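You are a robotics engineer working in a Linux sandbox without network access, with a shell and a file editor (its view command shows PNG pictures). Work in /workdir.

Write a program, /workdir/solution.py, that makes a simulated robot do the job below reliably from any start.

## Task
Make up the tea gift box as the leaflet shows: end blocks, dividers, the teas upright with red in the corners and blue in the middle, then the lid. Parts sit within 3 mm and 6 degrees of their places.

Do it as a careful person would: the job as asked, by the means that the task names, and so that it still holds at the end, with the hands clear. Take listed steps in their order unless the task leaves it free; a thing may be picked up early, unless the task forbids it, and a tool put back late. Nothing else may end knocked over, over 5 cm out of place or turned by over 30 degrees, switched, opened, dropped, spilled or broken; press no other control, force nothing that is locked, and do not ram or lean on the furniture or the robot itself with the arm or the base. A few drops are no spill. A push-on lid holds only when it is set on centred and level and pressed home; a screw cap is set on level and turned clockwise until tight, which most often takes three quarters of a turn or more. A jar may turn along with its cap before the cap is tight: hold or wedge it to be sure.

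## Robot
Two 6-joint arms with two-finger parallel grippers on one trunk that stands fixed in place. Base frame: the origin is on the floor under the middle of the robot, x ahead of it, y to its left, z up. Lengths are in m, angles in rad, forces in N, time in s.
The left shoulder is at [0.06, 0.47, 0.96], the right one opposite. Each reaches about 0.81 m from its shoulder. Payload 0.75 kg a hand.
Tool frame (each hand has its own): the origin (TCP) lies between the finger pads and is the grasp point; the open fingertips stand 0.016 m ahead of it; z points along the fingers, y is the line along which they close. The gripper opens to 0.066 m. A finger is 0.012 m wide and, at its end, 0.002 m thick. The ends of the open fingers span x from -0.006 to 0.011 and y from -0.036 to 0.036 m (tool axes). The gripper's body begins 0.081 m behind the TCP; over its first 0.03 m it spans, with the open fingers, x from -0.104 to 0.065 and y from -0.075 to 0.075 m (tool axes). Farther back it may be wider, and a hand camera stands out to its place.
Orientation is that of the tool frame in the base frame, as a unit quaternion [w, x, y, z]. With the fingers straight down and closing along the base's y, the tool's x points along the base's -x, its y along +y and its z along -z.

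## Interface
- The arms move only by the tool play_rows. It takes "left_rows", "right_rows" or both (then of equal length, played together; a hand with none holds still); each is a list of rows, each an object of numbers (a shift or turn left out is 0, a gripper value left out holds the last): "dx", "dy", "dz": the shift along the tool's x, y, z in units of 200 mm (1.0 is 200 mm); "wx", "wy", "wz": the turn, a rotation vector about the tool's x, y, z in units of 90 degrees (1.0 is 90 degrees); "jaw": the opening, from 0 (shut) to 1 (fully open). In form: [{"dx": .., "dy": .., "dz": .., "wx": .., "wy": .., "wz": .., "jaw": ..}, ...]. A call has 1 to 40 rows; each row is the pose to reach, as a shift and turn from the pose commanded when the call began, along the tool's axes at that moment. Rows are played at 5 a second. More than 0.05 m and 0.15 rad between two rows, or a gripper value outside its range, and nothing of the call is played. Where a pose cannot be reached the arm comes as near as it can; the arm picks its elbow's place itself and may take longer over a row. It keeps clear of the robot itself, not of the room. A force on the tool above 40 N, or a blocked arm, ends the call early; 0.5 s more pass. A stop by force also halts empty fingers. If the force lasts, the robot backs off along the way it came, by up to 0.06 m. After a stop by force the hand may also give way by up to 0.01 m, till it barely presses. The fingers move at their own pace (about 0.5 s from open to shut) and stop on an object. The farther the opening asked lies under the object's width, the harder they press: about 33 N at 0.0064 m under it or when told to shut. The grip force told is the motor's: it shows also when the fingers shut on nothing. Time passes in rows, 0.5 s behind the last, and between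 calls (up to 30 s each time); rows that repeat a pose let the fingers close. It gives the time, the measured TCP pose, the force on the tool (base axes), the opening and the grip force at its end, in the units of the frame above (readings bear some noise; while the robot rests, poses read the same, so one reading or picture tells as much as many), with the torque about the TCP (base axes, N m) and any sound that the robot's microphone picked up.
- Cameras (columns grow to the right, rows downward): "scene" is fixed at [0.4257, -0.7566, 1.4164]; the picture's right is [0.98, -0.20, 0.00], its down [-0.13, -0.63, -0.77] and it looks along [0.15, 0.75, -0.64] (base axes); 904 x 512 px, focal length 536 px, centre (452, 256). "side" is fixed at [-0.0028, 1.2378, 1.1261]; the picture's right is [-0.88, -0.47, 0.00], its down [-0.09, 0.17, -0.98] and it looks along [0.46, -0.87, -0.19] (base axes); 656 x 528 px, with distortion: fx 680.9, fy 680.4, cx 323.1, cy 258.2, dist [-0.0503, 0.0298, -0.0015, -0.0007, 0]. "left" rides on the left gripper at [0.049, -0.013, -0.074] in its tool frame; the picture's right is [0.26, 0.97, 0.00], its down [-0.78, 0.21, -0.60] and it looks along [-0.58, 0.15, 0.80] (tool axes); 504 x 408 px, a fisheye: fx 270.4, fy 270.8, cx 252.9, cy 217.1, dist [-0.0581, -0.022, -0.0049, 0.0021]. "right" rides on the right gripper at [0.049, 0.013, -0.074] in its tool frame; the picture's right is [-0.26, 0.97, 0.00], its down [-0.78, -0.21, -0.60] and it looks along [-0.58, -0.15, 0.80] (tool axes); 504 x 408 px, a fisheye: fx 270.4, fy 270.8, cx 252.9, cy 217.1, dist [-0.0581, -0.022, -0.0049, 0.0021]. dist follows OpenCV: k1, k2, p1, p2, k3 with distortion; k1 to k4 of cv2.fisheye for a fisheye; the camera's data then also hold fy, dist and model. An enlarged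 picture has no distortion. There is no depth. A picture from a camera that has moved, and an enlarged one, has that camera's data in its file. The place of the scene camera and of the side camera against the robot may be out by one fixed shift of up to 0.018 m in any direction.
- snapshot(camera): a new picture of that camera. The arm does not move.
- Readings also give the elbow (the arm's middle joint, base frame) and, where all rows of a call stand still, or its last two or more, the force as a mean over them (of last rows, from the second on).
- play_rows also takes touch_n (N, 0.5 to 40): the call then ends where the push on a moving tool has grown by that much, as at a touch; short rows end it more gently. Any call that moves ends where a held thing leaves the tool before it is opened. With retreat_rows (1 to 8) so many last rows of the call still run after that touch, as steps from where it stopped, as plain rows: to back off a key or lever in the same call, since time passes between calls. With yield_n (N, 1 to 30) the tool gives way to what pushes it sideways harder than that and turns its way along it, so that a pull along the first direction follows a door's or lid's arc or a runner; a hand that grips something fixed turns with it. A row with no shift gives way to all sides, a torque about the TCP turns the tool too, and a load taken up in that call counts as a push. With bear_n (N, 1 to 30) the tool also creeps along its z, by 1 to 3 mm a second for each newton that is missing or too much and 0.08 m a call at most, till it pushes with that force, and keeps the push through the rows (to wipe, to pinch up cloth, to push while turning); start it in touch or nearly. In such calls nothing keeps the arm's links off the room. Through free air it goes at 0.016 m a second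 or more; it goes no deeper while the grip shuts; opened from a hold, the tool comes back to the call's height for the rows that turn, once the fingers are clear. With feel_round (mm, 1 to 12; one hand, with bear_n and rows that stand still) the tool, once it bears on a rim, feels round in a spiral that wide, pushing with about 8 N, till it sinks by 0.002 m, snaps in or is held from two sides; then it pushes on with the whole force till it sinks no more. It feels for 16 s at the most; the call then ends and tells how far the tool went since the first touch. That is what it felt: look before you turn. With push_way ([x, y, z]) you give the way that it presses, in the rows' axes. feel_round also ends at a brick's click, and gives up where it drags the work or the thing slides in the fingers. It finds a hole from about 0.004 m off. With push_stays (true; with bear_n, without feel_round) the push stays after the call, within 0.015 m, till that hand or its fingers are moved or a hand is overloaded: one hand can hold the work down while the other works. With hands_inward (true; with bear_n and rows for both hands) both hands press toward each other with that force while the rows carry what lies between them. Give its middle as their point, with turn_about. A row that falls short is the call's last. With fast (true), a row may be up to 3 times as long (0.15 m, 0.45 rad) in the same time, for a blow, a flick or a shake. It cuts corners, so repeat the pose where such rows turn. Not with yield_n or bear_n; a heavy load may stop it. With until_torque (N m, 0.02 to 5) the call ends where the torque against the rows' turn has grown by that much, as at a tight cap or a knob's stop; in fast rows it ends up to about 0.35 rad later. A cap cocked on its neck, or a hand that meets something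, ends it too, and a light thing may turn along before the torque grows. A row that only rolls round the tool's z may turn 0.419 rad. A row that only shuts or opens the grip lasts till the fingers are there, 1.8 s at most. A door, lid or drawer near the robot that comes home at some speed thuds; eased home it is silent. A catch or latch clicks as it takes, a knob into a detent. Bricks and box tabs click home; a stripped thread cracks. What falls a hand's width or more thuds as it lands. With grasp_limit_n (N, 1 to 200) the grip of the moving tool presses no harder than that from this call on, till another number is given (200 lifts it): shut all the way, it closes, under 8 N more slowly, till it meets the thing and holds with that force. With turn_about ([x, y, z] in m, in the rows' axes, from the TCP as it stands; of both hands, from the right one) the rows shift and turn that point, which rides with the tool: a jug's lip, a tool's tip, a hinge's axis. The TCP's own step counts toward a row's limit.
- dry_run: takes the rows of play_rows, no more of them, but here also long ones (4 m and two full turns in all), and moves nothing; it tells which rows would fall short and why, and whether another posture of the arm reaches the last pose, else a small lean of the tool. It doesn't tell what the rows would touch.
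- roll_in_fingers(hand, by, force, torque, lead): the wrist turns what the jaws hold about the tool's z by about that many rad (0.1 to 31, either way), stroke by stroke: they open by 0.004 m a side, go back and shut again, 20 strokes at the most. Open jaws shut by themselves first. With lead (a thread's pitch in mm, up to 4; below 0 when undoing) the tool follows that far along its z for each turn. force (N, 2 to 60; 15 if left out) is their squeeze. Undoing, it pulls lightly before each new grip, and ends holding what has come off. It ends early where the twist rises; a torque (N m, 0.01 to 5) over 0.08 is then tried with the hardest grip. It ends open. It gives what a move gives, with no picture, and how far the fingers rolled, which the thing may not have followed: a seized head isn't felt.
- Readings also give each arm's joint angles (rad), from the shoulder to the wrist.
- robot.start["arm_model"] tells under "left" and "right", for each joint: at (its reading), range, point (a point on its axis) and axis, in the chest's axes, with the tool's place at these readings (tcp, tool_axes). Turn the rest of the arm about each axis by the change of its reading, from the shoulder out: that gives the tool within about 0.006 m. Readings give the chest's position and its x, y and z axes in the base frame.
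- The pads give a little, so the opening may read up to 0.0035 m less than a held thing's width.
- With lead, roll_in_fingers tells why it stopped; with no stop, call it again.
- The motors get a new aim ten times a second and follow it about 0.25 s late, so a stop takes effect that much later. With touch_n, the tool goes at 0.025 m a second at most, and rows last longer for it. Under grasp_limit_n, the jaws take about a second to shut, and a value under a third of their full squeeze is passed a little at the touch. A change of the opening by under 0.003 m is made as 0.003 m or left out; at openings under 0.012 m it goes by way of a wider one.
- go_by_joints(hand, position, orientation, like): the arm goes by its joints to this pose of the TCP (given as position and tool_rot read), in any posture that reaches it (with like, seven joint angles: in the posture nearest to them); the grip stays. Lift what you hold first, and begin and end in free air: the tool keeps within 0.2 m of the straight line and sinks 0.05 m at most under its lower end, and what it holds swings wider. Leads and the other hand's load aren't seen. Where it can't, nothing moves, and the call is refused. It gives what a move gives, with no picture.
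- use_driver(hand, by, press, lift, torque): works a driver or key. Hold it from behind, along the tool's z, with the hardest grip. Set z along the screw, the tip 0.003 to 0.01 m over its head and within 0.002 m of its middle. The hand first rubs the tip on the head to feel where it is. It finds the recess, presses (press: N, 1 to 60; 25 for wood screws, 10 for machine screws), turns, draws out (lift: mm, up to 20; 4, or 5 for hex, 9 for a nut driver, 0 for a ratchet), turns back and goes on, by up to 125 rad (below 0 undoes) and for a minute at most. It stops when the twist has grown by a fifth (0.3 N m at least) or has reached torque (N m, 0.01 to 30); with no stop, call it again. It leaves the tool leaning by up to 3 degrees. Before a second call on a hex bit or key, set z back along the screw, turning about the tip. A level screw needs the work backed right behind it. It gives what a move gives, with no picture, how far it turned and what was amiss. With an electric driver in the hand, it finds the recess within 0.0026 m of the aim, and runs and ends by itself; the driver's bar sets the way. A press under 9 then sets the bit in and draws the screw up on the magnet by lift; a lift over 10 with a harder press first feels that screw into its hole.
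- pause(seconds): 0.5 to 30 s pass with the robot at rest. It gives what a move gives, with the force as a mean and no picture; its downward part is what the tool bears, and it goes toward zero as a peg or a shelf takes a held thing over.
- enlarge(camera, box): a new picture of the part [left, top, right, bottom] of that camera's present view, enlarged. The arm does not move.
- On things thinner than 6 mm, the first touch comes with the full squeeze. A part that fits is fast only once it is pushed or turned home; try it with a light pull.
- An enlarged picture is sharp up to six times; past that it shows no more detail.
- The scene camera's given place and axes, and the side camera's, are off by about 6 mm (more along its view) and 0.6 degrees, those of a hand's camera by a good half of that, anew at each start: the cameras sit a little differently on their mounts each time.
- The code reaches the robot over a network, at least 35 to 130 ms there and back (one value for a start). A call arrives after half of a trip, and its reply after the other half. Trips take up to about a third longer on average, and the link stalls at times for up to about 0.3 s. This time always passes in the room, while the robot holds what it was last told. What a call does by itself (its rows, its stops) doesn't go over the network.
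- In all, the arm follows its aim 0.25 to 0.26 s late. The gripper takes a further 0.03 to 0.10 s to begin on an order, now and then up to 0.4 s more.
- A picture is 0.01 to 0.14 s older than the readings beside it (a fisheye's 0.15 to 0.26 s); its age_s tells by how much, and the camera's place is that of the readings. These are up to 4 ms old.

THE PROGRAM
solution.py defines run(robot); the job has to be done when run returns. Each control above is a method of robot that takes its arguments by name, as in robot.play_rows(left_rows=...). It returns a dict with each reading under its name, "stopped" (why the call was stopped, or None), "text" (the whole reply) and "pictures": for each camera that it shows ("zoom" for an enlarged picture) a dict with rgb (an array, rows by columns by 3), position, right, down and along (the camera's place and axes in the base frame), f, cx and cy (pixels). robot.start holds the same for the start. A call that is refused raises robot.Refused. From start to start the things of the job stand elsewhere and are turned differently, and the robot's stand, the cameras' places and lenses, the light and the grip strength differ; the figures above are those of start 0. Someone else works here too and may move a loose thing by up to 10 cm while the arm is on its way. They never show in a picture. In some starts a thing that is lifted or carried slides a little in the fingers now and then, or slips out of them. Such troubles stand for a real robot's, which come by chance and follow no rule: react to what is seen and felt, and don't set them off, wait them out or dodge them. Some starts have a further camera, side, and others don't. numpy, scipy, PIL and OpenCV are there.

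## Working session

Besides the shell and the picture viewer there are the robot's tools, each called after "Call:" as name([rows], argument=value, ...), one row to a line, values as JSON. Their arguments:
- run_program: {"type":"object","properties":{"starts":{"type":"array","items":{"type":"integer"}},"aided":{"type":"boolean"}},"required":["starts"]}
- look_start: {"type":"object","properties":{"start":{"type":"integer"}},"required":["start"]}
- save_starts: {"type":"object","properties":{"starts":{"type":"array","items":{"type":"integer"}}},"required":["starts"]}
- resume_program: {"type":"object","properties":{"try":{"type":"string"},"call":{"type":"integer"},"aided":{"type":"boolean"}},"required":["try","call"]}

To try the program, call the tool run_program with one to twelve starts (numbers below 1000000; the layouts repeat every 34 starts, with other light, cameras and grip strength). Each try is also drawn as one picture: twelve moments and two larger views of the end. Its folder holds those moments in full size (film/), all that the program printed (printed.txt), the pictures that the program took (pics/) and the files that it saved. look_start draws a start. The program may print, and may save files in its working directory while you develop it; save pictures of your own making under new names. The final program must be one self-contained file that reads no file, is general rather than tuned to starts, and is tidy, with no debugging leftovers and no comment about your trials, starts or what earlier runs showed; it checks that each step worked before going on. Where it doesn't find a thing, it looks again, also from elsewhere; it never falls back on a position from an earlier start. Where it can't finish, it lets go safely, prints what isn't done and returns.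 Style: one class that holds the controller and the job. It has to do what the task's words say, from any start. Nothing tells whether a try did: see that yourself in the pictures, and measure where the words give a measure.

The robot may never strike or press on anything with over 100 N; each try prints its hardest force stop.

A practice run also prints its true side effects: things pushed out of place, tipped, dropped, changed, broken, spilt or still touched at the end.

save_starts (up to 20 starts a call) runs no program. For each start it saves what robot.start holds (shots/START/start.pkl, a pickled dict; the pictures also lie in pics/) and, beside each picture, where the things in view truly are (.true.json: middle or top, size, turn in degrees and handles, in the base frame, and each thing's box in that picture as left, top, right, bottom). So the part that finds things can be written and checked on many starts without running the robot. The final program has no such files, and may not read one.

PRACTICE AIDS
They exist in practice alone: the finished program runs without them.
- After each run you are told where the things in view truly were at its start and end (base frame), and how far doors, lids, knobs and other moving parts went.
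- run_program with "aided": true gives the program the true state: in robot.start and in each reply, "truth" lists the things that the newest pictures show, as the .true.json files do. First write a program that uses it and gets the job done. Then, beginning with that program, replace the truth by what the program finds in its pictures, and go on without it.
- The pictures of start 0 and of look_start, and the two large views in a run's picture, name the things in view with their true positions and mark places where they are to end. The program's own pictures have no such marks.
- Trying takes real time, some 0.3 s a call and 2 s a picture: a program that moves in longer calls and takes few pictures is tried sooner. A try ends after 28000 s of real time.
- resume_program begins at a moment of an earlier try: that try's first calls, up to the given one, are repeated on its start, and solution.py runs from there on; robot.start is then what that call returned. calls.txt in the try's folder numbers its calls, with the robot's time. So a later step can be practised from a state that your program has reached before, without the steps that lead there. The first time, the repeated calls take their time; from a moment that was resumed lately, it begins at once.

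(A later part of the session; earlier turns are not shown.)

```bash
cd /workdir && cat src/40_model* src/45_look*
```

```text
class TeaBoxJob:
    """Makes up the tea gift box, and holds the controller that it is done with.

    All that is known of the arms' errors and of the things' places is kept in one Kalman filter. Its
    nodes are poses on a parent (the stand, an arm's link, a hand, the box); the hands' cameras feed it.
    """

    def __init__(self, robot):
        self.robot, self.reply = robot, robot.start
        self.rng = np.random.default_rng(0)
        self.cov, self.nodes, self.things = np.zeros((0, 0)), [], []
        self.stand = self.add_node(None, shift(z=-BENCH_HEIGHT), (0, 0, 12, 0.3, 0.3, 0))
        self.arms = [self.make_arm('left', 1), self.make_arm('right', -1)]
        for kind, count in COUNTS.items():
            for _ in range(count):
                self.add_thing(kind, None, np.eye(4), np.zeros(6)).lost = True
        self.box, self.rack, self.leaflet = (self.of_kind(kind)[0] for kind in ('box', 'rack', 'leaflet'))
        self.rack.form = FULL_RACK
        self.bench = None
        self.filled = [None] * len(PLACES)

    # ------------------------------------------------------------ what is known

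    @staticmethod
    def variances(sigmas):
        return np.diag((np.array(sigmas) * np.repeat([MM, DEG], 3)) ** 2)

    def add_node(self, parent, local, sigmas):
        """sigmas: the doubt along and about its own axes, in millimetres and degrees."""
        node = Bag(at=slice(len(self.cov), len(self.cov) + 6), parent=parent, pose=local, rates=np.eye(6))
        self.cov = block_diag(self.cov, self.variances(sigmas))
        self.nodes.append(node)
        return node

    def make_arm(self, name, side):
        arm = Bag(name=name, side=side, shoulder=shift(0.06, 0.47 * side, 0.96), offsets=np.zeros(6), load=None,
                  gains=None, opening=JAW_SPAN, command=None, q=None, parked=False, rising=np.zeros(6, bool),
                  lag=np.zeros((2, 6)))
        arm.base = self.add_node(self.stand, arm.shoulder, (3, 3, 3, 0.4, 0.4, 0.4))
        arm.links = self.add_node(arm.base, np.eye(4), np.zeros(6))
        self.cov[arm.links.at, arm.links.at] = np.diag((np.array([1.5, 0.8, 0.8, 4.5, 2, 3.5]) * DEG) ** 2)
        arm.wrist = self.add_node(arm.links, np.eye(4), (2, 2, 2, 0.4, 0.4, 0.4))
        arm.hand = self.add_node(arm.wrist, np.eye(4), np.zeros(6))
        read = self.read_pose(arm)
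        arm.mount = arm.given_mount = inv(read) @ camera_pose(self.robot.start['pictures'][name])
        self.set_joints(arm, read)
        return arm

    def read_pose(self, arm):
        w, x, y, z = self.reply[arm.name + '_tool_rot']
        return pose(Rotation.from_quat([x, y, z, w]).as_matrix(), self.reply[arm.name + '_position'])

    def set_joints(self, arm, read):
        """Takes in a read tool pose. The hand's own small error is forgotten as the arm moves."""
        q = arm_joints(inv(arm.shoulder) @ read)
        kept = 0.0 if arm.q is None else math.exp(-np.abs(q - arm.q).sum() / 0.6)
        arm.q, at = q, arm.hand.at
        arm.links.pose, arm.links.rates = arm_pose(q + arm.offsets)
        arm.hand.pose = twist(kept * untwist(arm.hand.pose))
        self.cov[at] *= kept
        self.cov[:, at] *= kept
        self.cov[at, at] += (1.005 - kept ** 2) * self.variances((0.7, 0.7, 0.7, 0.22, 0.22, 0.22))

    def where(self, node):
        return np.eye(4) if node is None else self.where(node.parent) @ node.pose

    def rates(self, node):
        """How the node twists, in its own frame, with the filter's state."""
        if node is None:
            return np.zeros((6, len(self.cov)))
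        rates = adjoint(inv(node.pose)) @ self.rates(node.parent)
        rates[:, node.at] += node.rates
        return rates

    def relative(self, thing, node):
        """A thing's pose in the frame of a node, and how it twists there with the filter's state."""
        T = inv(self.where(node)) @ self.where(thing)
        return T, self.rates(thing) - adjoint(inv(T)) @ self.rates(node)

    def attach(self, thing, parent):
        thing.pose, rates = self.relative(thing, parent)
        thing.parent = parent
        self.cov[thing.at] = rates @ self.cov
        self.cov[:, thing.at] = self.cov @ rates.T

    def turn_frame(self, thing, turn):
        """Turns a thing's own frame about its axis."""
        thing.pose, rates = thing.pose @ turn, adjoint(inv(turn))
        self.cov[thing.at] = rates @ self.cov[thing.at]
        self.cov[:, thing.at] = self.cov[:, thing.at] @ rates.T

    def put(self, thing, parent, local, sigmas):
        """Forgets all about where a thing was."""
        thing.parent, thing.pose = parent, local
        self.cov[thing.at] = self.cov[:, thing.at] = 0
        self.cov[thing.at, thing.at] = self.variances(sigmas)

    def add_thing(self, kind, parent, local, sigmas):
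        thing = self.add_node(parent, local, sigmas)
        vars(thing).update(kind=kind, form=SHAPES[kind], lost=False, sides_known=True)
        self.things.append(thing)
        return thing

    def of_kind(self, *kinds):
        return [thing for thing in self.things if thing.kind in kinds]

    def on_bench(self):
        return [thing for thing in self.things if thing.parent is None and not thing.lost]

    def correct(self, change):
        for node in self.nodes:
            if change[node.at].any():
                node.pose = node.pose @ twist(change[node.at])
        for arm in self.arms:
            arm.offsets = arm.offsets + change[arm.links.at]
            arm.links.pose, arm.links.rates = arm_pose(arm.q + arm.offsets)

    def surprise(self, arm, thing, fit):
        """The squared number of standard deviations by which a fit differs from what was expected."""
        T, rates = self.relative(thing, arm.hand)
        off = untwist(inv(fit.pose) @ inv(arm.mount) @ T)
        return off @ np.linalg.solve(np.eye(6) + fit.information @ rates @ self.cov @ rates.T, fit.information @ off)

    def fuse(self, arm, thing, fit):
        """Takes a fit of a thing in this arm's picture into the filter."""
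        change = np.zeros(len(self.cov))
        for _ in range(4):
            T, rates = self.relative(thing, arm.hand)
            off = untwist(inv(fit.pose) @ inv(arm.mount) @ T) - rates @ change
            shared = self.cov @ rates.T
            gain = shared @ np.linalg.inv(np.eye(6) + fit.information @ rates @ shared)
            step = gain @ (fit.pull - fit.information @ off) - change
            self.correct(step)
            change += step
            if np.abs(step).max() < 3 * MM:
                break
        self.cov -= gain @ fit.information @ shared.T
        self.cov = (self.cov + self.cov.T) / 2

    # ------------------------------------------------------------ looking

    def photograph(self, arm):
        return self.robot.enlarge(camera=arm.name, box=PICTURE)['pictures']['zoom']

    def enter(self, arm, picture):
        """Makes the filter's arm stand as it did for this picture."""
        self.set_joints(arm, camera_pose(picture) @ inv(arm.given_mount))
        return view_of(picture, arm.gains)

    def camera(self, arm):
        return self.where(arm.hand) @ arm.mount

    def calibrate_camera(self, arm, pictures):
        """Measures the camera's colour cast, and its place on the hand from the open fingers."""
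        arm.gains = white_balance(pictures)
        view = view_of(dict(pictures[0], rgb=np.median([picture['rgb'] for picture in pictures], 0)), arm.gains)
        fingers = (fingers_shape(arm.opening, DARK), inv(arm.given_mount) @ PINCH)
        carry = adjoint(inv(fingers[1]))
        spread = carry @ self.variances((5, 5, 5, 0.25, 0.25, 0.25)) @ carry.T
        fit = max((match(view, fingers, [], spread, self.rng) for _ in range(4)), key=lambda fit: fit.support)
        arm.mount = PINCH @ inv(fit.pose)
        return fit.support > 0.8

    def scene(self, arm, without=()):
        """The items that this arm's camera has before it."""
        back = inv(self.camera(arm))
        return [(fingers_shape(arm.opening), inv(arm.mount) @ PINCH)] + [
            (thing.form, back @ self.where(thing)) for thing in self.things if not thing.lost and thing not in without]

    def freedom(self, thing):
        """The covariance of the twist by which a thing may have shifted unnoticed."""
        if thing.parent is None:
            return self.variances((3, 3, 0, 0, 0, 3))
        if thing.parent in self.things:
            return self.variances((1.5, 1.5, 2, 1.5, 1.5, 1.5))
        carry = adjoint(inv(thing.pose) @ PINCH)
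        return carry @ self.variances((2, 0.3, 2.5, 1.2, 5, 2 if len(thing.form.drums) else 0.5)) @ carry.T

    def loosen(self, thing, share):
        self.cov[thing.at, thing.at] += share ** 2 * self.freedom(thing)

    def fit_thing(self, arm, view, thing, guess=None, slack=0.3):
        """Fits a thing near where it is expected, or near a guess of its pose."""
        T, rates = self.relative(thing, arm.hand)
        spread = rates @ self.cov @ rates.T + slack ** 2 * self.freedom(thing) + self.variances([0.05] * 6)
        if guess is not None:
            T, rows = inv(self.where(arm.hand)) @ guess, [0, 1, 5]
            spread += self.variances((30, 30, 0, 0, 0, 30))
            seen = spread[np.ix_(rows, rows)] + self.variances((5, 5, 0, 0, 0, 6))[np.ix_(rows, rows)]
            spread -= spread[:, rows] @ np.linalg.solve(seen, spread[rows])
        others = self.scene(arm, [thing] + [other for other in self.things if other.parent is thing])
        others += [(other.form, inv(arm.mount) @ T @ other.pose) for other in self.things
                   if other.parent is thing and not other.lost]
        return match(view, (thing.form, inv(arm.mount) @ T), others, spread, self.rng)

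    @staticmethod
    def convincing(thing, fit, least=0.8):
        printed = thing.kind in ('rack', 'leaflet', 'long', 'cross')
        return fit is not None and fit.support > least - 0.15 * printed and fit.cover > 0.42

    def check(self, arm, view, thing):
        """Follows a thing in a picture: True if it is there, False if not, None if that can't be told."""
        for slack in (0.3, 1.2, 2.5):
            fit = self.fit_thing(arm, view, thing, slack=slack)
            if fit is None or fit.share < 1.0:
                return None
            if self.convincing(thing, fit):
                for _ in range(6):
                    if self.surprise(arm, thing, fit) < 25:
                        self.loosen(thing, 0.02)
                        self.fuse(arm, thing, fit)
                        return True
                    self.loosen(thing, slack)
                    slack *= 1.5
                return None
        return False if fit.share > 3 and min(fit.support, fit.cover + 0.2) < 0.55 else None

    def follow(self, arm, view, focus=(), extra=3):
        """Checks the things of the focus and the nearest others in view; gives those that were seen."""
        back, seen = inv(self.camera(arm)), []
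        middles = [(apply(back @ self.where(thing), thing.form.middle), thing) for thing in self.things
                   if not thing.lost and thing not in focus and thing.kind != 'leaflet']
        near = [(np.linalg.norm(middle) / math.sqrt(thing.form.radius), thing) for middle, thing in middles
                if middle[2] > 0.03 and inside(view, project(view, middle), -view.f * thing.form.radius / middle[2] / 2)]
        for thing in list(focus) + [thing for _, thing in sorted(near, key=lambda pair: pair[0])]:
            if len(seen) >= len(focus) + extra:
                break
            found = self.check(arm, view, thing)
            if found:
                seen.append(thing)
            elif found is False and thing.parent is None:
                if self.detect(arm, view, thing, within=0.16):
                    seen.append(thing)
                elif np.linalg.norm(apply(back, self.where(thing)[:3, 3])) < 0.32:
                    thing.lost = True
        return seen

    def look(self, arm, *focus, extra=2):
        return self.follow(arm, self.enter(arm, self.photograph(arm)), focus, extra)

    def detections(self, arm, view, thing, within=math.inf):
        """Fits of a thing wherever its outline shows on the bench and nothing else is known to be."""
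        fits, was = [], self.where(thing)
        others = [other for other in self.on_bench() if other is not thing]
        for guess in outline_hits(view, self.camera(arm), thing.form, self.scene(arm)[:1], 3 + COUNTS[thing.kind]):
            guess = turned_like(guess, was, max(thing.form.repeats, 2))
            if np.linalg.norm(guess[:2, 3] - was[:2, 3]) > within or any(
                    flat_distance(other.form, other.pose, guess[None, :3, 3]) < 2 * MM for other in others):
                continue
            if thing.kind == 'leaflet' and abs(yaw_of(guess)) > 25 * DEG:
                continue
            fit = self.fit_thing(arm, view, thing, guess)
            if fit is not None and fit.share > (3 if thing.kind == 'leaflet' else 4) and fit.cover > 0.55:
                fits.append(fit)
        return [fit for fit in fits if self.convincing(thing, fit, 0.88)]

    @staticmethod
    def merit(fit):
        return fit.support * min(fit.share, 8) ** 0.2

    def adopt(self, arm, thing, fit):
        """Takes a thing to be where a fit has it."""
        T = self.camera(arm) @ fit.pose
        if thing.lost or self.surprise(arm, thing, fit) > 25:
            self.put(thing, None, flat(T[0, 3], T[1, 3], yaw_of(T)), (60, 60, 0, 0, 0, 20))
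            thing.sides_known = thing.kind != 'block' and thing.form is not FULL_RACK
        thing.lost = False
        self.fuse(arm, thing, fit)

    def detect(self, arm, view, thing, within=math.inf):
        fits = self.detections(arm, view, thing, within)
        if fits:
            self.adopt(arm, thing, max(fits, key=self.merit))
        return bool(fits)

    def aim_at(self, arm, point, distance, roll=0.0, least_tilt=0):
        """The most upright tool pose in reach that has a point well in the camera's view."""
        apart = np.array(point[:2]) - self.where(arm.base)[:2, 3]
        yaw = math.atan2(apart[1], apart[0])
        tools = np.array([shift(*point[:2], 0.03) @ pointing(yaw, tilt * DEG) @ flat(0, 0, roll, -distance)
                          for tilt in range(least_tilt, 61, 4)])
        return tools[np.argmin(self.strain(arm, tools) + np.arange(len(tools)) * 0.3)]

    def scan(self, arm, shots):
        """Looks for lost things in pictures; the box comes first, as it shows the arm's errors best."""
        for picture in shots:
            if self.detect(arm, self.enter(arm, picture), self.box):
                break
        for picture in shots:
            view = self.enter(arm, picture)
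            self.follow(arm, view, extra=20)
            for kind in ('box', 'lid', 'block') + TEAS:
                for thing in self.of_kind(kind):
                    if thing.lost and not self.detect(arm, view, thing):
                        break
        for thing in self.of_kind('rack', 'leaflet'):
            found = [(fit, picture) for picture in shots if thing.lost
                     for fit in self.detections(arm, self.enter(arm, picture), thing)]
            if found:
                fit, picture = max(found, key=lambda pair: self.merit(pair[0]))
                self.enter(arm, picture)
                self.adopt(arm, thing, fit)
        self.take_reply(self.reply)

    def survey(self, arm, aims):
        """Takes pictures of these points of the bench and looks for lost things in them."""
        shots = []
        self.anchor(arm)
        for x, y in aims:
            self.travel(arm, self.aim_at(arm, (x, y), 0.33 + 0.4 * max(x - 0.65, 0)))
            shots.append(self.photograph(arm))
        self.park(arm)
        if arm.gains is None:
            self.calibrate_camera(arm, shots)
        for _ in range(2):
            if any(thing.lost for thing in self.things):
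                self.scan(arm, shots)

    def inspect(self, thing):
        """Looks closely at a block or at the rack to learn which way round it stands."""
        for roll in (0.0, 0.7, -0.7):
            ways = [(arm, self.aim_at(arm, thing.pose[:2, 3], distance, roll)) for arm in self.arms
                    for distance in (0.11 + thing.form.radius * 0.4, 0.2)]
            arm, tool = min(ways, key=lambda way: self.strain(*way) + 20 * gap(way[1], thing.pose)[0])
            self.hover(arm, tool, JAW_SPAN, apply(tool, hand_points(JAW_SPAN))[:, 2].min() - CLEAR)
            view = self.enter(arm, self.photograph(arm))
            if thing not in self.follow(arm, view, [thing]):
                continue
            evidence = self.side_evidence(arm, view, thing)
            if abs(evidence) > 1:
                self.turn_frame(thing, flat(0, 0, math.pi * (evidence < 0)))
                thing.sides_known = True
                return
        raise Setback(f'it is not seen which way round the {thing.kind} stands')

    def side_evidence(self, arm, view, thing):
        """Over 1 if a block's grooves or the rack's long dividers are where they are taken to be."""
        back, marks = inv(self.camera(arm)), []
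        for turn in (0, math.pi):
            T = back @ thing.pose @ flat(0, 0, turn)
            if thing.kind == 'block':
                spots = cuboid((4.2, 5.8), (-23.5, 23.5), (56,)) * MM
            else:
                spots = cuboid((-23.5, 23.5), (-48, 16), (46,)) * MM
            along = np.array([0, 1, 0] if thing.kind == 'block' else [1, 0, 0]) * 6.5 * MM
            notch, *rim = (lookup(view.levels, project(view, apply(T, spots + k * along))) for k in (0, -1, 1))
            marks.append(np.abs(notch - np.mean(rim, 0)).mean() + 0.1)
        return math.log(marks[0] / marks[1], 1.7)

    def split_rack(self):
        """From here on the dividers are things of their own."""
        self.rack.form = SHAPES['rack']
        for kind, at in RACK_PLACES:
            self.add_thing(kind, self.rack, shift(*at), (2, 0.4, 0.5, 1.5, 0.3, 0.4))
```

```bash
cd /workdir && cat src/50_move* src/55_plan*
```

```text
    # ------------------------------------------------------------ moving the arms

    def joints_for(self, arm, tools):
        """The joint readings at which the hand truly has these poses."""
        return arm_joints(inv(self.where(arm.base)) @ tools @ inv(arm.wrist.pose @ arm.hand.pose)) - arm.offsets

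    def strain(self, arm, tools, weight=1.0):
        """What it costs the arm to hold the hand at these poses: it is least exact when stretched."""
        q = self.joints_for(arm, tools)
        awkward = (np.maximum(1.4 - q[..., 2], 0) / 0.5) ** 2 + (q[..., 3] / 0.9) ** 2 + (q[..., 5] / 2.7) ** 4
        return weight * awkward + UNREACHABLE * ((q < JOINT_LOW) | (q > JOINT_HIGH)).any(-1)

    def take_reply(self, reply):
        self.reply = reply
        for arm in self.arms:
            self.set_joints(arm, self.read_pose(arm))
            arm.opening = reply[arm.name + '_opening']

    def send(self, arm, aims, opening, **options):
        """Plays rows that lead through these commanded poses; False if the call was stopped."""
        poses = [arm.command]
        for aim in aims:
            last, (distance, angle) = poses[-1], gap(poses[-1], aim)
            count = int(max(distance / 0.046, angle / 0.14)) + 1
            poses += [between(last, aim, (k + 1) / count) for k in range(count)]
        jaw = {} if opening is None else {'jaw': min(max(opening / JAW_SPAN, 0.0), 1.0)}
        for first in range(1, len(poses), 40):
            steps = [untwist(inv(arm.command) @ T) / np.repeat([0.2, math.pi / 2], 3) for T in poses[first:first + 40]]
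            rows = [dict(zip(('dx', 'dy', 'dz', 'wx', 'wy', 'wz'), step.tolist()), **jaw) for step in steps]
            self.take_reply(self.robot.play_rows(**{arm.name + '_rows': rows}, **options))
            arm.command = poses[first + len(rows) - 1]
            if self.reply['stopped']:
                return False
        return True

    def send_joints(self, arm, aim):
        """Commands joint angles outright, which lands more exactly than rows; False if it was stopped."""
        arm.command = arm_pose(aim)[0]
        T = arm.shoulder @ arm.command
        x, y, z, w = Rotation.from_matrix(T[:3, :3]).as_quat().tolist()
        self.take_reply(self.robot.go_by_joints(hand=arm.name, position=T[:3, 3].tolist(), orientation=[w, x, y, z]))
        return not self.reply['stopped']

    def anchor(self, arm):
        """Where the commanded pose is not known, as after a stop, the arm is told to stay where it is."""
        self.send_joints(arm, np.maximum(arm.q - (usual_lag(arm.q) + arm.lag).mean(0), JOINT_LOW - JOINT_SLACK))

    def play(self, arm, path, learn=0.35, opening=None, **options):
        """Moves through joint readings. Each joint is aimed past by what it lags on its way up or down.

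        The lags are learnt from moves through free air. Only a move that is given touch_n may be stopped.
        """
        if ((path < JOINT_LOW - JOINT_SLACK) | (path > JOINT_HIGH + JOINT_SLACK)).any():
            raise Setback(f'a pose is beyond the {arm.name} arm')
        stuck, aims = arm.q, []
        for q in path:
            moves = np.abs(q - stuck) > 2.5e-3
            arm.rising, stuck = np.where(moves, q > stuck, arm.rising), np.where(moves, q, stuck)
            aims.append(q - np.where(arm.rising, *(usual_lag(q) + arm.lag)))
        if len(aims) == 1 and opening is None and not options:
            arrived = self.send_joints(arm, aims[0])
        else:
            arrived = self.send(arm, [arm_pose(q)[0] for q in aims], opening, **options)
        if arrived:
            miss = np.clip(arm.q - path[-1], -0.012, 0.012) * np.where([arm.rising, ~arm.rising], 1, 0.2)
            arm.lag = np.clip(arm.lag + learn * miss, -0.014, 0.014)
        else:
            self.anchor(arm)
            if not options:
                raise Setback(f'the {arm.name} arm was stopped')

    def glide(self, arm, goal, step=25 * MM, learn=0.35, **options):
        """Goes straight to a tool pose."""
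        start = self.where(arm.hand)
        distance, angle = gap(start, goal)
        count = int(max(distance / step, angle / 0.12)) + 1
        poses = np.array([between(start, goal, (k + 1) / count) for k in range(count)])
        self.play(arm, self.joints_for(arm, poses), learn, **options)

    def home_in(self, arm, goal, points, axes, tolerance, tries=5):
        """Comes down to a tool pose, again and again, until these points of the tool are within tolerance.

        Joints that always come the same way lag the same, so each try makes up for the last one's miss.
        """
        end = self.joints_for(arm, goal)
        run = self.joints_for(arm, lifted(goal, 9 * MM)) - end
        run = np.copysign(np.maximum(np.abs(run), 8e-3), run)
        for count in range(tries):
            off = (apply(self.where(arm.hand), points) - apply(goal, points)) @ axes
            if (np.abs(off) < tolerance * (1 + 0.12 * count)).all():
                return
            if count or off[:, 2].min() < 6 * MM:
                self.play(arm, (end + run)[None])
            self.play(arm, end[None], learn=0.6)

    def outer_points(self, arm):
        """Points around the hand and its load, in the tool's frame."""
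        loads = [apply(thing.pose, corners_of(thing.form)) for thing in self.things if thing.parent is arm.hand]
        return np.vstack([hand_points(arm.opening)] + loads)

    def headroom(self, arm, points, q):
        """By how much these points of the hand pass over the parts, the robot's stand and the leaflet."""
        points = apply(self.where(arm.base) @ arm_pose(q + arm.offsets)[0] @ arm.wrist.pose, points)
        room = points[:, 2] - CLEAR - 45 * MM * (points[:, 0] < STAND_FRONT)
        if not self.leaflet.lost:
            room = np.minimum(room, distance_to(self.leaflet.form, self.leaflet.pose, points) - 28 * MM)
        return room.min()

    def rise(self, arm):
        """Lifts the hand straight up until all of it and of its load is over the parts."""
        tool = self.where(arm.hand)
        lowest = apply(tool, self.outer_points(arm))[:, 2].min()
        if lowest < CLEAR - 8 * MM:
            self.glide(arm, lifted(tool, CLEAR - lowest))

    def travel(self, arm, goal, opening=None):
        """Goes to a raised tool pose by the joints, lifting the shoulder wherever the way is not clear."""
        self.rise(arm)
        end, points = self.joints_for(arm, goal), self.outer_points(arm)
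        least = min(0, *(self.headroom(arm, points, q) for q in (arm.q, end)))
        path = np.linspace(arm.q, end, int(np.abs(end - arm.q).max() / 0.1) + 3)[1:]
        for q in path[:-1]:
            while q[1] > JOINT_LOW[1] and self.headroom(arm, points, q) < least:
                q[1] -= 0.01
        self.play(arm, np.vstack([path, end]), 0.2, opening)
        arm.parked = False

    def park(self, arm):
        if not arm.parked:
            self.travel(arm, shift(0.3, 0.62 * arm.side, 0.27) @ pointing(0.5 * arm.side))
            arm.parked = True

    # ------------------------------------------------------------ planning
    # Costs come in arrays that end in the axes arm, symmetry of the part, grasp.

    def clearance(self, points, without):
        """The least distance from the known things of each set of points."""
        least = points[..., 2].min(-1)
        for thing in self.things:
            if not thing.lost and thing not in without:
                least = np.minimum(least, distance_to(thing.form, self.where(thing), points).min(-1))
        return least

    def crowding(self, tools, opening, without):
        room = self.clearance(carry_points(tools, hand_points(opening)), without)
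        return UNREACHABLE * (room < 2.5 * MM) + (np.maximum(10 * MM - room, 0) / (5 * MM)) ** 2

    def drop_height(self, tools, thing):
        """How far over its place a part has to be let go so that the fingers touch nothing else."""
        heights = np.arange(0, 21, 4) * MM
        points = carry_points(tools, hand_points(GRIPS[thing.kind].width + 6 * MM))
        room = np.array([self.clearance(points + (0, 0, height), [thing]) for height in heights])
        return np.where(room > 1.5 * MM, heights.reshape((-1,) + (1,) * (room.ndim - 1)), 1.0).min(0)

    @staticmethod
    def tools_at(kind, poses, plain=True):
        grasps = GRIPS[kind].tools[GRIPS[kind].plain] if plain else GRIPS[kind].tools
        return (poses[..., None, :, :] @ symmetries(SHAPES[kind]))[..., None, :, :] @ grasps

    def hold_costs(self, tools, weight=0.6, lift=CLEAR):
        return np.stack([np.maximum(self.strain(arm, tools, weight), self.strain(arm, lifted(tools, lift), weight))
                         for arm in self.arms], -3)

    def pick_costs(self, thing, plain=True):
        grip, tools = GRIPS[thing.kind], self.tools_at(thing.kind, self.where(thing), plain)
        own = grip.cost[grip.plain] if plain else grip.cost
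        return self.hold_costs(tools) + self.crowding(tools, grip.opening, [thing]) + own

    def put_costs(self, kind, poses):
        """What it costs to put parts in at these poses; a block goes in at a slant."""
        costs = self.hold_costs(self.tools_at(kind, poses), GRIPS[kind].weight)
        if kind == 'block':
            slanted = [self.hold_costs(self.tools_at(kind, poses @ slant)) for slant in BLOCK_SLANTS]
            costs = np.maximum(costs, np.minimum(*slanted))
        return costs

    def place_costs(self, thing, index):
        seat = self.where(self.box) @ PLACES[index][1]
        drop = self.drop_height(self.tools_at(thing.kind, seat), thing) / (10 * MM if thing.kind in TEAS else 0.5 * MM)
        return self.put_costs(thing.kind, seat) + np.minimum(drop ** 2, UNREACHABLE)

    def spare(self, kind):
        return [thing for thing in self.of_kind(kind) if not thing.lost and thing not in self.filled]

    def free_poses(self, form, count, margin):
        """Random poses at which a shape stands on the part of the bench that is known to be there."""
        poses = np.array([flat(*self.rng.uniform(*self.bench), self.rng.uniform(-math.pi, math.pi))
                          for _ in range(count)])
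        corners = carry_points(poses, corners_of(form))[..., :2]
        return poses[((corners > self.bench[0] + margin) & (corners < self.bench[1] - margin)).all((1, 2))]

    def sweeps(self, sites):
        """The poses through which the box is dragged to each site."""
        start = self.box.pose
        return np.array([[between(start, site, t) for t in np.linspace(0, 1, 11)] for site in sites])

    def in_the_way(self, sweeps):
        """The other things on the bench, and for each whether it is in the way of each sweep."""
        things = [thing for thing in self.on_bench() if thing is not self.box]
        room = np.array([flat_distance(self.box.form, sweeps, apply(thing.pose, footprint(thing.form)))
                         for thing in things])
        return things, (room < np.minimum(room[..., :1] - 2 * MM, 13 * MM)).any(-1)

    def drag_costs(self, sweeps):
        """The cost of each sweep for each arm and pinch of the box's wall."""
        poses = np.concatenate([sweeps, lifted(sweeps[:, [0, -1]], 55 * MM)], 1)
        costs = self.hold_costs(poses[:, :, None] @ WALL_PINCHES, 0.4, 0.0).max(-2)
        return costs + self.crowding(self.box.pose @ WALL_PINCHES, WALL_OPENING, [self.box]) + WALL_COSTS

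    def stages(self, thing, sweep=()):
        """Free spots for a part, and what it costs to bring it there and to pick it up again."""
        spots, grip = self.free_poses(thing.form, 700, 0.0), GRIPS[thing.kind]
        obstacles = [(other.form, other.pose) for other in self.on_bench() if other is not thing]
        for form, T in obstacles + [(self.box.form, T) for T in sweep]:
            spots = spots[flat_distance(thing.form, spots, apply(T, footprint(form))) > 24 * MM]
        picks, puts = self.pick_costs(thing, False), self.hold_costs(self.tools_at(thing.kind, spots, False))
        way = np.linalg.norm(spots[:, :2, 3] - thing.pose[:2, 3], axis=1)[:, None, None]
        return Bag(spots=spots, picks=picks, puts=puts, there=picks.min(-2) + puts.min(-2) + way + EXTRA_MOVE,
                   again=puts.min(-2)[..., grip.plain] + grip.cost[grip.plain])

    def fetch_costs(self, thing):
        """What it costs to get a part into each plain grasp of each arm, by way of a spot if need be."""
        costs = self.pick_costs(thing).min(-2)
        if thing.parent is None:
            stages = self.stages(thing)
            via = stages.there.min((1, 2), keepdims=True) + stages.again
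            costs = np.minimum(costs, via.min(0, initial=UNREACHABLE))
        return np.minimum(costs, costs.min() + 20) if thing.parent is None else costs

    def site_costs(self, sites, places):
        """What it costs to fill these places with the box at each of some sites."""
        total = 0
        for kind in dict.fromkeys(PLACES[index][0] for index in places):
            picks = np.array([self.fetch_costs(thing) for thing in self.spare(kind)])
            poses = sites[:, None] @ np.array([PLACES[index][1] for index in places if PLACES[index][0] == kind])
            puts = self.put_costs(kind, poses).min(-2)
            pairs = (puts[:, :, None] + picks).min((-2, -1))
            if kind in TEAS:
                total = total + (pairs.min(1).sum(1) + pairs.min(2).sum(1)) / 2
            else:
                both = [np.minimum(np.diagonal(order, 0, 1, 2), 3 * EXTRA_MOVE + order.min((1, 2))[:, None]).sum(1)
                        for order in (pairs, pairs[:, ::-1])]
                total = total + np.minimum(*both)
        return total

    def choose_site(self, places):
        """Where the box is best dragged for these places; None if it does as well where it is."""
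        sites = self.free_poses(self.box.form, 2500, 0.0)
        sweeps = self.sweeps(sites[np.abs(sites[:, 1, 3]) < 0.35])
        things, blocked = self.in_the_way(sweeps)
        costs = [UNREACHABLE if thing.kind in ('rack', 'leaflet') else EXTRA_MOVE for thing in things] @ blocked
        sweeps, costs = sweeps[costs < UNREACHABLE], costs[costs < UNREACHABLE]
        costs += [sum(np.multiply(gap(sweep[0], sweep[-1]), (4, 0.4))) for sweep in sweeps]
        costs += self.drag_costs(sweeps).min((1, 2)) + EXTRA_MOVE / 2
        sites, costs = sweeps[costs < UNREACHABLE, -1], costs[costs < UNREACHABLE]
        best = np.argmin(np.r_[0, costs] + self.site_costs(np.concatenate([[self.box.pose], sites]), places))
        return sites[best - 1] if best else None

    def staging(self, thing, onward=0.0, sweep=()):
        """The best way to set a part down elsewhere, given what each arm and grasp cost from there on."""
        stages, grip, turns = self.stages(thing, sweep), GRIPS[thing.kind], symmetries(thing.form)
        later = np.minimum(stages.again + onward, stages.again + 20 + np.min(onward)).min((1, 2), keepdims=True)
        total = stages.there + later
        for best in np.argsort(total, axis=None)[:80]:
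            spot, side, grasp = np.unravel_index(best, total.shape)
            target = stages.spots[spot] @ turns[stages.puts[spot, side, :, grasp].argmin()]
            if self.crowding((target @ grip.tools[grasp])[None], grip.opening, [thing])[0] < 1:
                return Bag(cost=total[spot, side, grasp], thing=thing, arm=self.arms[side], place=None, target=target,
                           turn=turns[stages.picks[side, :, grasp].argmin()], grasp=grip.tools[grasp])
        return Bag(cost=math.inf, thing=thing)

    def transfer(self, thing, index):
        """The best way to bring a part straight to a place in the box."""
        picks, puts = self.pick_costs(thing), self.place_costs(thing, index)
        total, grip, turns = picks.min(1) + puts.min(1), GRIPS[thing.kind], symmetries(thing.form)
        side, grasp = np.unravel_index(total.argmin(), total.shape)
        return Bag(cost=total.min(), thing=thing, arm=self.arms[side], place=index, onward=puts.min(1),
                   turn=turns[picks[side, :, grasp].argmin()], grasp=grip.tools[grip.plain][grasp],
                   target=PLACES[index][1] @ turns[puts[side, :, grasp].argmin()])

    def next_move(self, places):
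        """The best next move toward filling one of the first kind of these places."""
        kind = PLACES[places[0]][0]
        moves = [self.transfer(thing, index) for thing in self.spare(kind) for index in places
                 if PLACES[index][0] == kind]
        best = min(moves, key=lambda move: move.cost)
        if best.cost > 2 * EXTRA_MOVE and best.thing.parent is None:
            onward = np.min([move.onward for move in moves], 0)
            best = min(best, self.staging(best.thing, onward), key=lambda move: move.cost)
        return best
```

```bash
cd /workdir && cat src/60_handle* src/70_job* tail.py
```

```text
    # ------------------------------------------------------------ handling the parts

    def set_jaws(self, arm, opening, **options):
        if not self.send(arm, [arm.command], opening, **options):
            self.anchor(arm)

    def hover(self, arm, tool, opening=None, extra=0.0):
        """Clears the other arm away and travels to a pose straight over this one."""
        for other in self.arms:
            if other is not arm:
                self.park(other)
        points = self.outer_points(arm) if opening is None else hand_points(opening)
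        self.travel(arm, lifted(tool, CLEAR + extra - apply(tool, points)[:, 2].min()), opening)

    def need(self, arm, thing, *others):
        """Looks at a thing that has to be in view."""
        for _ in range(2):
            if thing in self.look(arm, thing, *others):
                return
        raise Setback(f'the {thing.kind} is not seen where it should be')

    def close_on(self, arm, thing, grasp, opening, width, force):
        """Brings the fingers round a thing by sight and shuts them."""
        planned = self.where(thing)
        self.hover(arm, planned @ grasp, opening)
        self.need(arm, thing, *([thing.parent] if thing.parent else []))
        if np.any(np.array(gap(planned, self.where(thing))) > (25 * MM, 15 * DEG)):
            raise Setback(f'the {thing.kind} has moved')
        self.glide(arm, lifted(self.where(thing) @ grasp, 21 * MM), learn=0.7)
        self.need(arm, thing)
        goal, tips = self.where(thing) @ grasp, PINCH[None, :3, 3]
        axes = rot_z(math.atan2(goal[1, 1], goal[0, 1]))
        self.home_in(arm, lifted(goal, 20 * MM), tips, axes, np.array([3, 4, 6]) * MM)
        self.home_in(arm, goal, tips, axes, np.array([1.3, 2.5, 2.0]) * MM)
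        self.set_jaws(arm, 0.0, grasp_limit_n=force)
        if not width - 5 * MM < arm.opening < width + 3 * MM:
            self.set_jaws(arm, opening)
            raise Setback(f'the fingers did not shut on the {thing.kind}')

    def pick(self, arm, thing, grasp):
        grip = GRIPS[thing.kind]
        self.close_on(arm, thing, grasp, grip.opening, grip.width, grip.force)
        off = untwist(inv(PINCH) @ inv(self.where(arm.hand)) @ self.where(thing) @ grasp @ PINCH)
        kept = (1, 0, 1, 0, 1, len(thing.form.drums))
        self.put(thing, arm.hand, PINCH @ twist(off * kept) @ inv(grasp @ PINCH), (0.8, 0.2, 0.8, 0.5, 0.5, 0.3))
        self.loosen(thing, 0.3)
        self.rise(arm)
        self.need(arm, thing)

    def let_go(self, arm, thing, parent, opening):
        """Opens the fingers and draws them straight up."""
        self.set_jaws(arm, opening)
        self.attach(thing, parent)
        T = thing.pose
        self.glide(arm, lifted(self.where(arm.hand), 25 * MM))
        return T

    def set_down(self, arm, thing, target):
        self.hover(arm, target @ inv(thing.pose))
        self.look(arm, thing, extra=3)
        self.glide(arm, lifted(target, 12 * MM) @ inv(thing.pose), learn=0.7)
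        self.need(arm, thing)
        self.glide(arm, lifted(target, -0.5 * MM) @ inv(thing.pose), step=6 * MM, learn=0)
        T = self.let_go(arm, thing, None, GRIPS[thing.kind].opening)
        self.put(thing, None, flat(T[0, 3], T[1, 3], yaw_of(T)), (4, 4, 0, 0, 0, 4))
        self.look(arm, thing)

    def drag(self, site):
        """Pinches a wall of the box and draws it over the bench."""
        costs = self.drag_costs(self.sweeps([site]))[0]
        side, pinch = np.unravel_index(costs.argmin(), costs.shape)
        arm, box = self.arms[side], self.box
        if costs.min() >= UNREACHABLE:
            raise Setback('the box is out of reach')
        self.close_on(arm, box, WALL_PINCHES[pinch], WALL_OPENING, 3 * MM, 14)
        start, held = box.pose, inv(box.pose) @ self.where(arm.hand)
        distance, angle = gap(start, site)
        count = int(max(distance / (14 * MM), angle / 0.08)) + 4
        eased = (1 - np.cos(np.linspace(0, math.pi, count + 1)[1:])) / 2
        try:
            tools = np.array([between(start, site, t) @ held for t in eased])
            self.play(arm, self.joints_for(arm, lifted(tools, 1 * MM)), learn=0)
        finally:
            T = self.where(arm.hand) @ inv(held)
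            self.put(box, None, flat(T[0, 3], T[1, 3], yaw_of(T)), (6, 6, 0, 0, 0, 5))
            self.set_jaws(arm, WALL_OPENING)
        self.rise(arm)
        self.need(arm, box)

    def seat_of(self, kind, target):
        """Where the parts that are in the box leave room for the next one, in the box's frame."""
        blocks, longs, crosses = ([thing.pose[:2, 3] for thing in self.filled[k:k + 2] if thing] for k in (0, 2, 4))
        if kind in ('long', 'cross'):
            a, b = blocks if kind == 'long' else longs
            return flat(*(a + b) / 2, wrap(math.atan2(a[1] - b[1], a[0] - b[0]), math.pi / 2)) @ target
        if kind in TEAS:
            drift = np.array([np.mean(crosses, 0)[0], np.mean(longs, 0)[1]])
            return shift(*drift * np.where(np.abs(target[:2, 3]) < PITCH / 2, 1, 0.5)) @ target
        return target

    def over(self, thing, seat, height):
        """The tool pose at which a held part is over a seat in the box, with its foot at this height."""
        return self.where(self.box) @ lifted(seat, height - seat[2, 3]) @ inv(thing.pose)

    def in_box(self, thing):
        return inv(self.where(self.box)) @ self.where(thing)

    def foot_heights(self, thing):
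        return apply(self.in_box(thing), corners_of(thing.form)[::2])[:, 2]

    def watch(self, arm, thing):
        """Looks at a held part, and at the box and the parts that guide it."""
        guides = {'long': self.filled[:2], 'cross': self.filled[2:4]}.get(thing.kind, [])
        self.need(arm, thing, self.box, *guides)

    def has_reached(self, thing, seat, height, margin):
        """Whether no corner of a held part's foot is more than a margin over where it was to go."""
        feet = corners_of(thing.form)[::2]
        wanted = apply(lifted(seat, height - seat[2, 3]), feet)
        return (apply(self.in_box(thing), feet) - wanted)[:, 2].max() < margin

    def pass_gate(self, arm, thing, target, gate):
        """Lines a held part up by sight just over a gap and feels its way in; False if it is held up."""
        def mouth():
            return self.seat_of(thing.kind, target) @ gate.offset

        self.glide(arm, self.over(thing, mouth(), gate.level + (8 if gate.sway else 12) * MM))
        self.watch(arm, thing)
        goal = self.over(thing, mouth(), gate.level + 3.5 * MM)
        self.home_in(arm, goal, apply(thing.pose, corners_of(thing.form)[::2]), (goal @ thing.pose)[:3, :3], gate.play)
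        t = np.linspace(0, 1, 41)[1:] if gate.sway else np.ones(1)
        heights = gate.level + np.interp(t, (0, 1), (2.5, -5.5)) * MM
        path = self.joints_for(arm, np.array([self.over(thing, mouth(), height) for height in heights]))
        path[:, 5] += gate.sway * np.sin(8 * math.pi * t)
        self.play(arm, path, learn=0)
        self.loosen(thing, 0.3)
        self.watch(arm, thing)
        return self.has_reached(thing, mouth(), heights[-1], 3.2 * MM)

    def sink(self, arm, thing, seat, height):
        """Lowers a part that has found its way in; False if it is held up."""
        start = self.in_box(thing)[2, 3]
        for level in np.linspace(start, height, int(abs(start - height) / (19 * MM)) + 2)[1:]:
            self.glide(arm, self.over(thing, seat, level), step=4 * MM, learn=0, touch_n=14)
            self.loosen(thing, 0.2)
            self.watch(arm, thing)
            if not self.has_reached(thing, seat, level, 5 * MM):
                return False
        return True

    def fit_block(self, arm, thing, target):
        """Turns a block that is between the box's sides square to them, and pushes it up to the end wall."""
        self.glide(arm, self.over(thing, self.in_box(thing), 27 * MM), learn=0)
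        self.glide(arm, self.over(thing, target @ shift(34 * MM), 25 * MM), learn=0)
        self.watch(arm, thing)
        self.glide(arm, self.over(thing, target @ shift(7 * MM), FLOOR + 6 * MM), step=8 * MM, learn=0.3)
        self.watch(arm, thing)
        self.glide(arm, self.over(thing, target @ shift(-6 * MM), FLOOR + 5 * MM), step=3 * MM, learn=0)
        self.watch(arm, thing)
        return self.has_reached(thing, target, FLOOR, 10 * MM)

    def work_in(self, arm, thing, target):
        """Takes a held part through its gates and down to its place; False if it is held up on the way."""
        kind, rest, slant = thing.kind, target[2, 3], np.eye(4)
        if kind == 'block':
            slant = min(BLOCK_SLANTS, key=lambda slant: self.strain(arm, self.over(thing, target @ slant, 0.06)))
        self.hover(arm, self.over(thing, target @ slant, 0.0))
        self.need(arm, self.box, thing)
        for gate in GATES[kind]:
            inward = shift(-0.03 * target[0, 3] * (kind in TEAS and gate is GATES[kind][0]))
            if not any(self.pass_gate(arm, thing, inward @ target @ slant, gate) for _ in range(4)):
                return False
        if kind == 'block':
            return self.fit_block(arm, thing, target)
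        drop = self.drop_height(self.over(thing, target, rest)[None], thing)[0] if kind in TEAS else 0.0
        return self.sink(arm, thing, target, rest + min(drop, 20 * MM) + (-3 if kind == 'lid' else 1) * MM)

    def insert(self, arm, thing, index, target):
        """Puts a held part in its place in the box and lets it go."""
        if not any(self.work_in(arm, thing, target) for _ in range(3)):
            raise Setback(f'the {thing.kind} does not go in')
        self.let_go(arm, thing, self.box, GRIPS[thing.kind].width + (7 if thing.kind in TEAS else 13) * MM)
        self.put(thing, self.box, turned_like(target, thing.pose, thing.form.repeats), (1.2, 1.2, 0.6, 0.6, 0.6, 1.2))
        self.filled[index] = thing
        self.view_box(arm)

    def snug(self, index):
        """Pinches a block and the wall behind it together."""
        block, grip = self.filled[index], GRIPS['block']
        grasps = PLACES[index][1] @ shift(-1 * MM, 0, -20 * MM) @ grip.tools[grip.plain]
        tools = self.where(self.box) @ grasps
        costs = self.hold_costs(tools[None])[:, 0] + self.crowding(tools, 38 * MM, [block]) + grip.cost[grip.plain]
        side, best = np.unravel_index((costs + UNREACHABLE * self.busy()[:, None]).argmin(), costs.shape)
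        if costs[side, best] < UNREACHABLE:
            arm = self.arms[side]
            self.close_on(arm, self.box, grasps[best], 38 * MM, 18.5 * MM, 10)
            self.set_jaws(arm, 34 * MM)
            self.put(block, self.box, PLACES[index][1], (0.7, 1.2, 0.4, 0.4, 0.4, 0.5))
            self.loosen(self.box, 1.0)
            self.view_box(arm)

    def busy(self):
        return np.array([any(thing.parent is arm.hand for thing in self.things) for arm in self.arms])

    def view_box(self, arm):
        """Looks into the box from above."""
        tools = np.array([self.aim_at(arm, self.box.pose[:2, 3], 0.13, roll) for roll in (0, 0.8, -0.8, 1.6, -1.6)])
        turns = np.abs(self.joints_for(arm, tools)[:, 5] - arm.q[5])
        self.travel(arm, tools[np.argmin(self.strain(arm, tools) + turns)], JAW_SPAN)
        return self.look(arm, self.box, *[thing for thing in self.filled if thing], extra=0)

    def carry_out(self, move):
        if move.cost >= UNREACHABLE:
            raise Setback(f'no way is found to move the {move.thing.kind}')
        self.turn_frame(move.thing, move.turn)
        self.pick(move.arm, move.thing, move.grasp)
        if move.place is None:
            self.set_down(move.arm, move.thing, move.target)
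        else:
            self.insert(move.arm, move.thing, move.place, move.target)

    # ------------------------------------------------------------ the job

    def open_places(self):
        """The places of the present phase that are still to be filled."""
        empty = [index for index, thing in enumerate(self.filled) if thing is None]
        phase = next(phase for phase in PHASES if PLACES[empty[0]][0] in phase)
        return [index for index in empty if PLACES[index][0] in phase]

    def move_box(self, places):
        """Drags the box to where the arms reach these places well, clearing its way first."""
        for _ in range(3):
            site = self.choose_site(places)
            if site is None:
                return
            sweep = self.sweeps([site])
            for thing, blocked in zip(*self.in_the_way(sweep)):
                if blocked[0]:
                    self.carry_out(self.staging(thing, sweep=sweep[0]))
            self.drag(site)

    def take_stock(self):
        """Finds whatever is not known, and learns which way round the blocks and the rack stand."""
        for turn in range(3):
            for arm in self.arms:
                if arm.gains is None or any(thing.lost for thing in self.things):
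                    self.survey(arm, SURVEYS[arm.name] + (0.05 * turn * (-1) ** turn, 0.04 * turn * arm.side))
        for thing in self.things:
            if thing.lost:
                raise Setback(f'a {thing.kind} is not found')
            if not thing.sides_known:
                self.inspect(thing)
        if self.bench is None:
            corners = np.vstack([apply(thing.pose, corners_of(thing.form)) for thing in self.on_bench()])
            self.bench = np.array([corners.min(0), corners.max(0)])[:, :2]
            self.split_rack()

    def step(self):
        self.take_stock()
        places = self.open_places()
        for index, block in enumerate(self.filled[:2]):
            if block and places[0] in (2, 3):
                if apply(inv(PLACES[index][1]) @ block.pose, [(0, -0.068, 0), (0, 0.068, 0)])[:, 0].max() > 1.5 * MM:
                    self.snug(index)
        if not any(thing.kind in TEAS for thing in self.filled if thing):
            self.move_box(places)
        self.carry_out(self.next_move(places))


# ================================================================ DEV
import pickle, time, os, traceback, copy
cv2.setNumThreads(1)
np.set_printoptions(precision=2, suppress=True, linewidth=200)
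U6 = np.array([MM] * 3 + [DEG] * 3)


class Spy:
    def __init__(s, robot):
        s.robot, s.start, s.Refused, s.log, s.n, s.tag = robot, robot.start, robot.Refused, [], 0, ''

    def __getattr__(s, name):
        def call(**k):
            s.n += 1
            r = getattr(s.robot, name)(**k)
            e = {a: b for a, b in r.items() if a != 'pictures'}
            e.update(name=name, n=s.n, tag=s.tag, args={a: b for a, b in k.items() if not a.endswith('_rows')})
            s.log.append(e)
            if r.get('stopped'):
                print(f'  #{s.n} STOPPED', r['stopped'])
            return r
        return call


def state_of(job):
    return {k: v for k, v in vars(job).items() if k not in ('robot', 'reply')} | {
        'reply': {a: b for a, b in job.reply.items() if a != 'pictures'}}


def dump(job, name, **more):
    os.makedirs('st', exist_ok=True)
    pickle.dump(dict(state=state_of(job), n=job.robot.n, **more), open(f'st/{name}.pkl', 'wb'))
```

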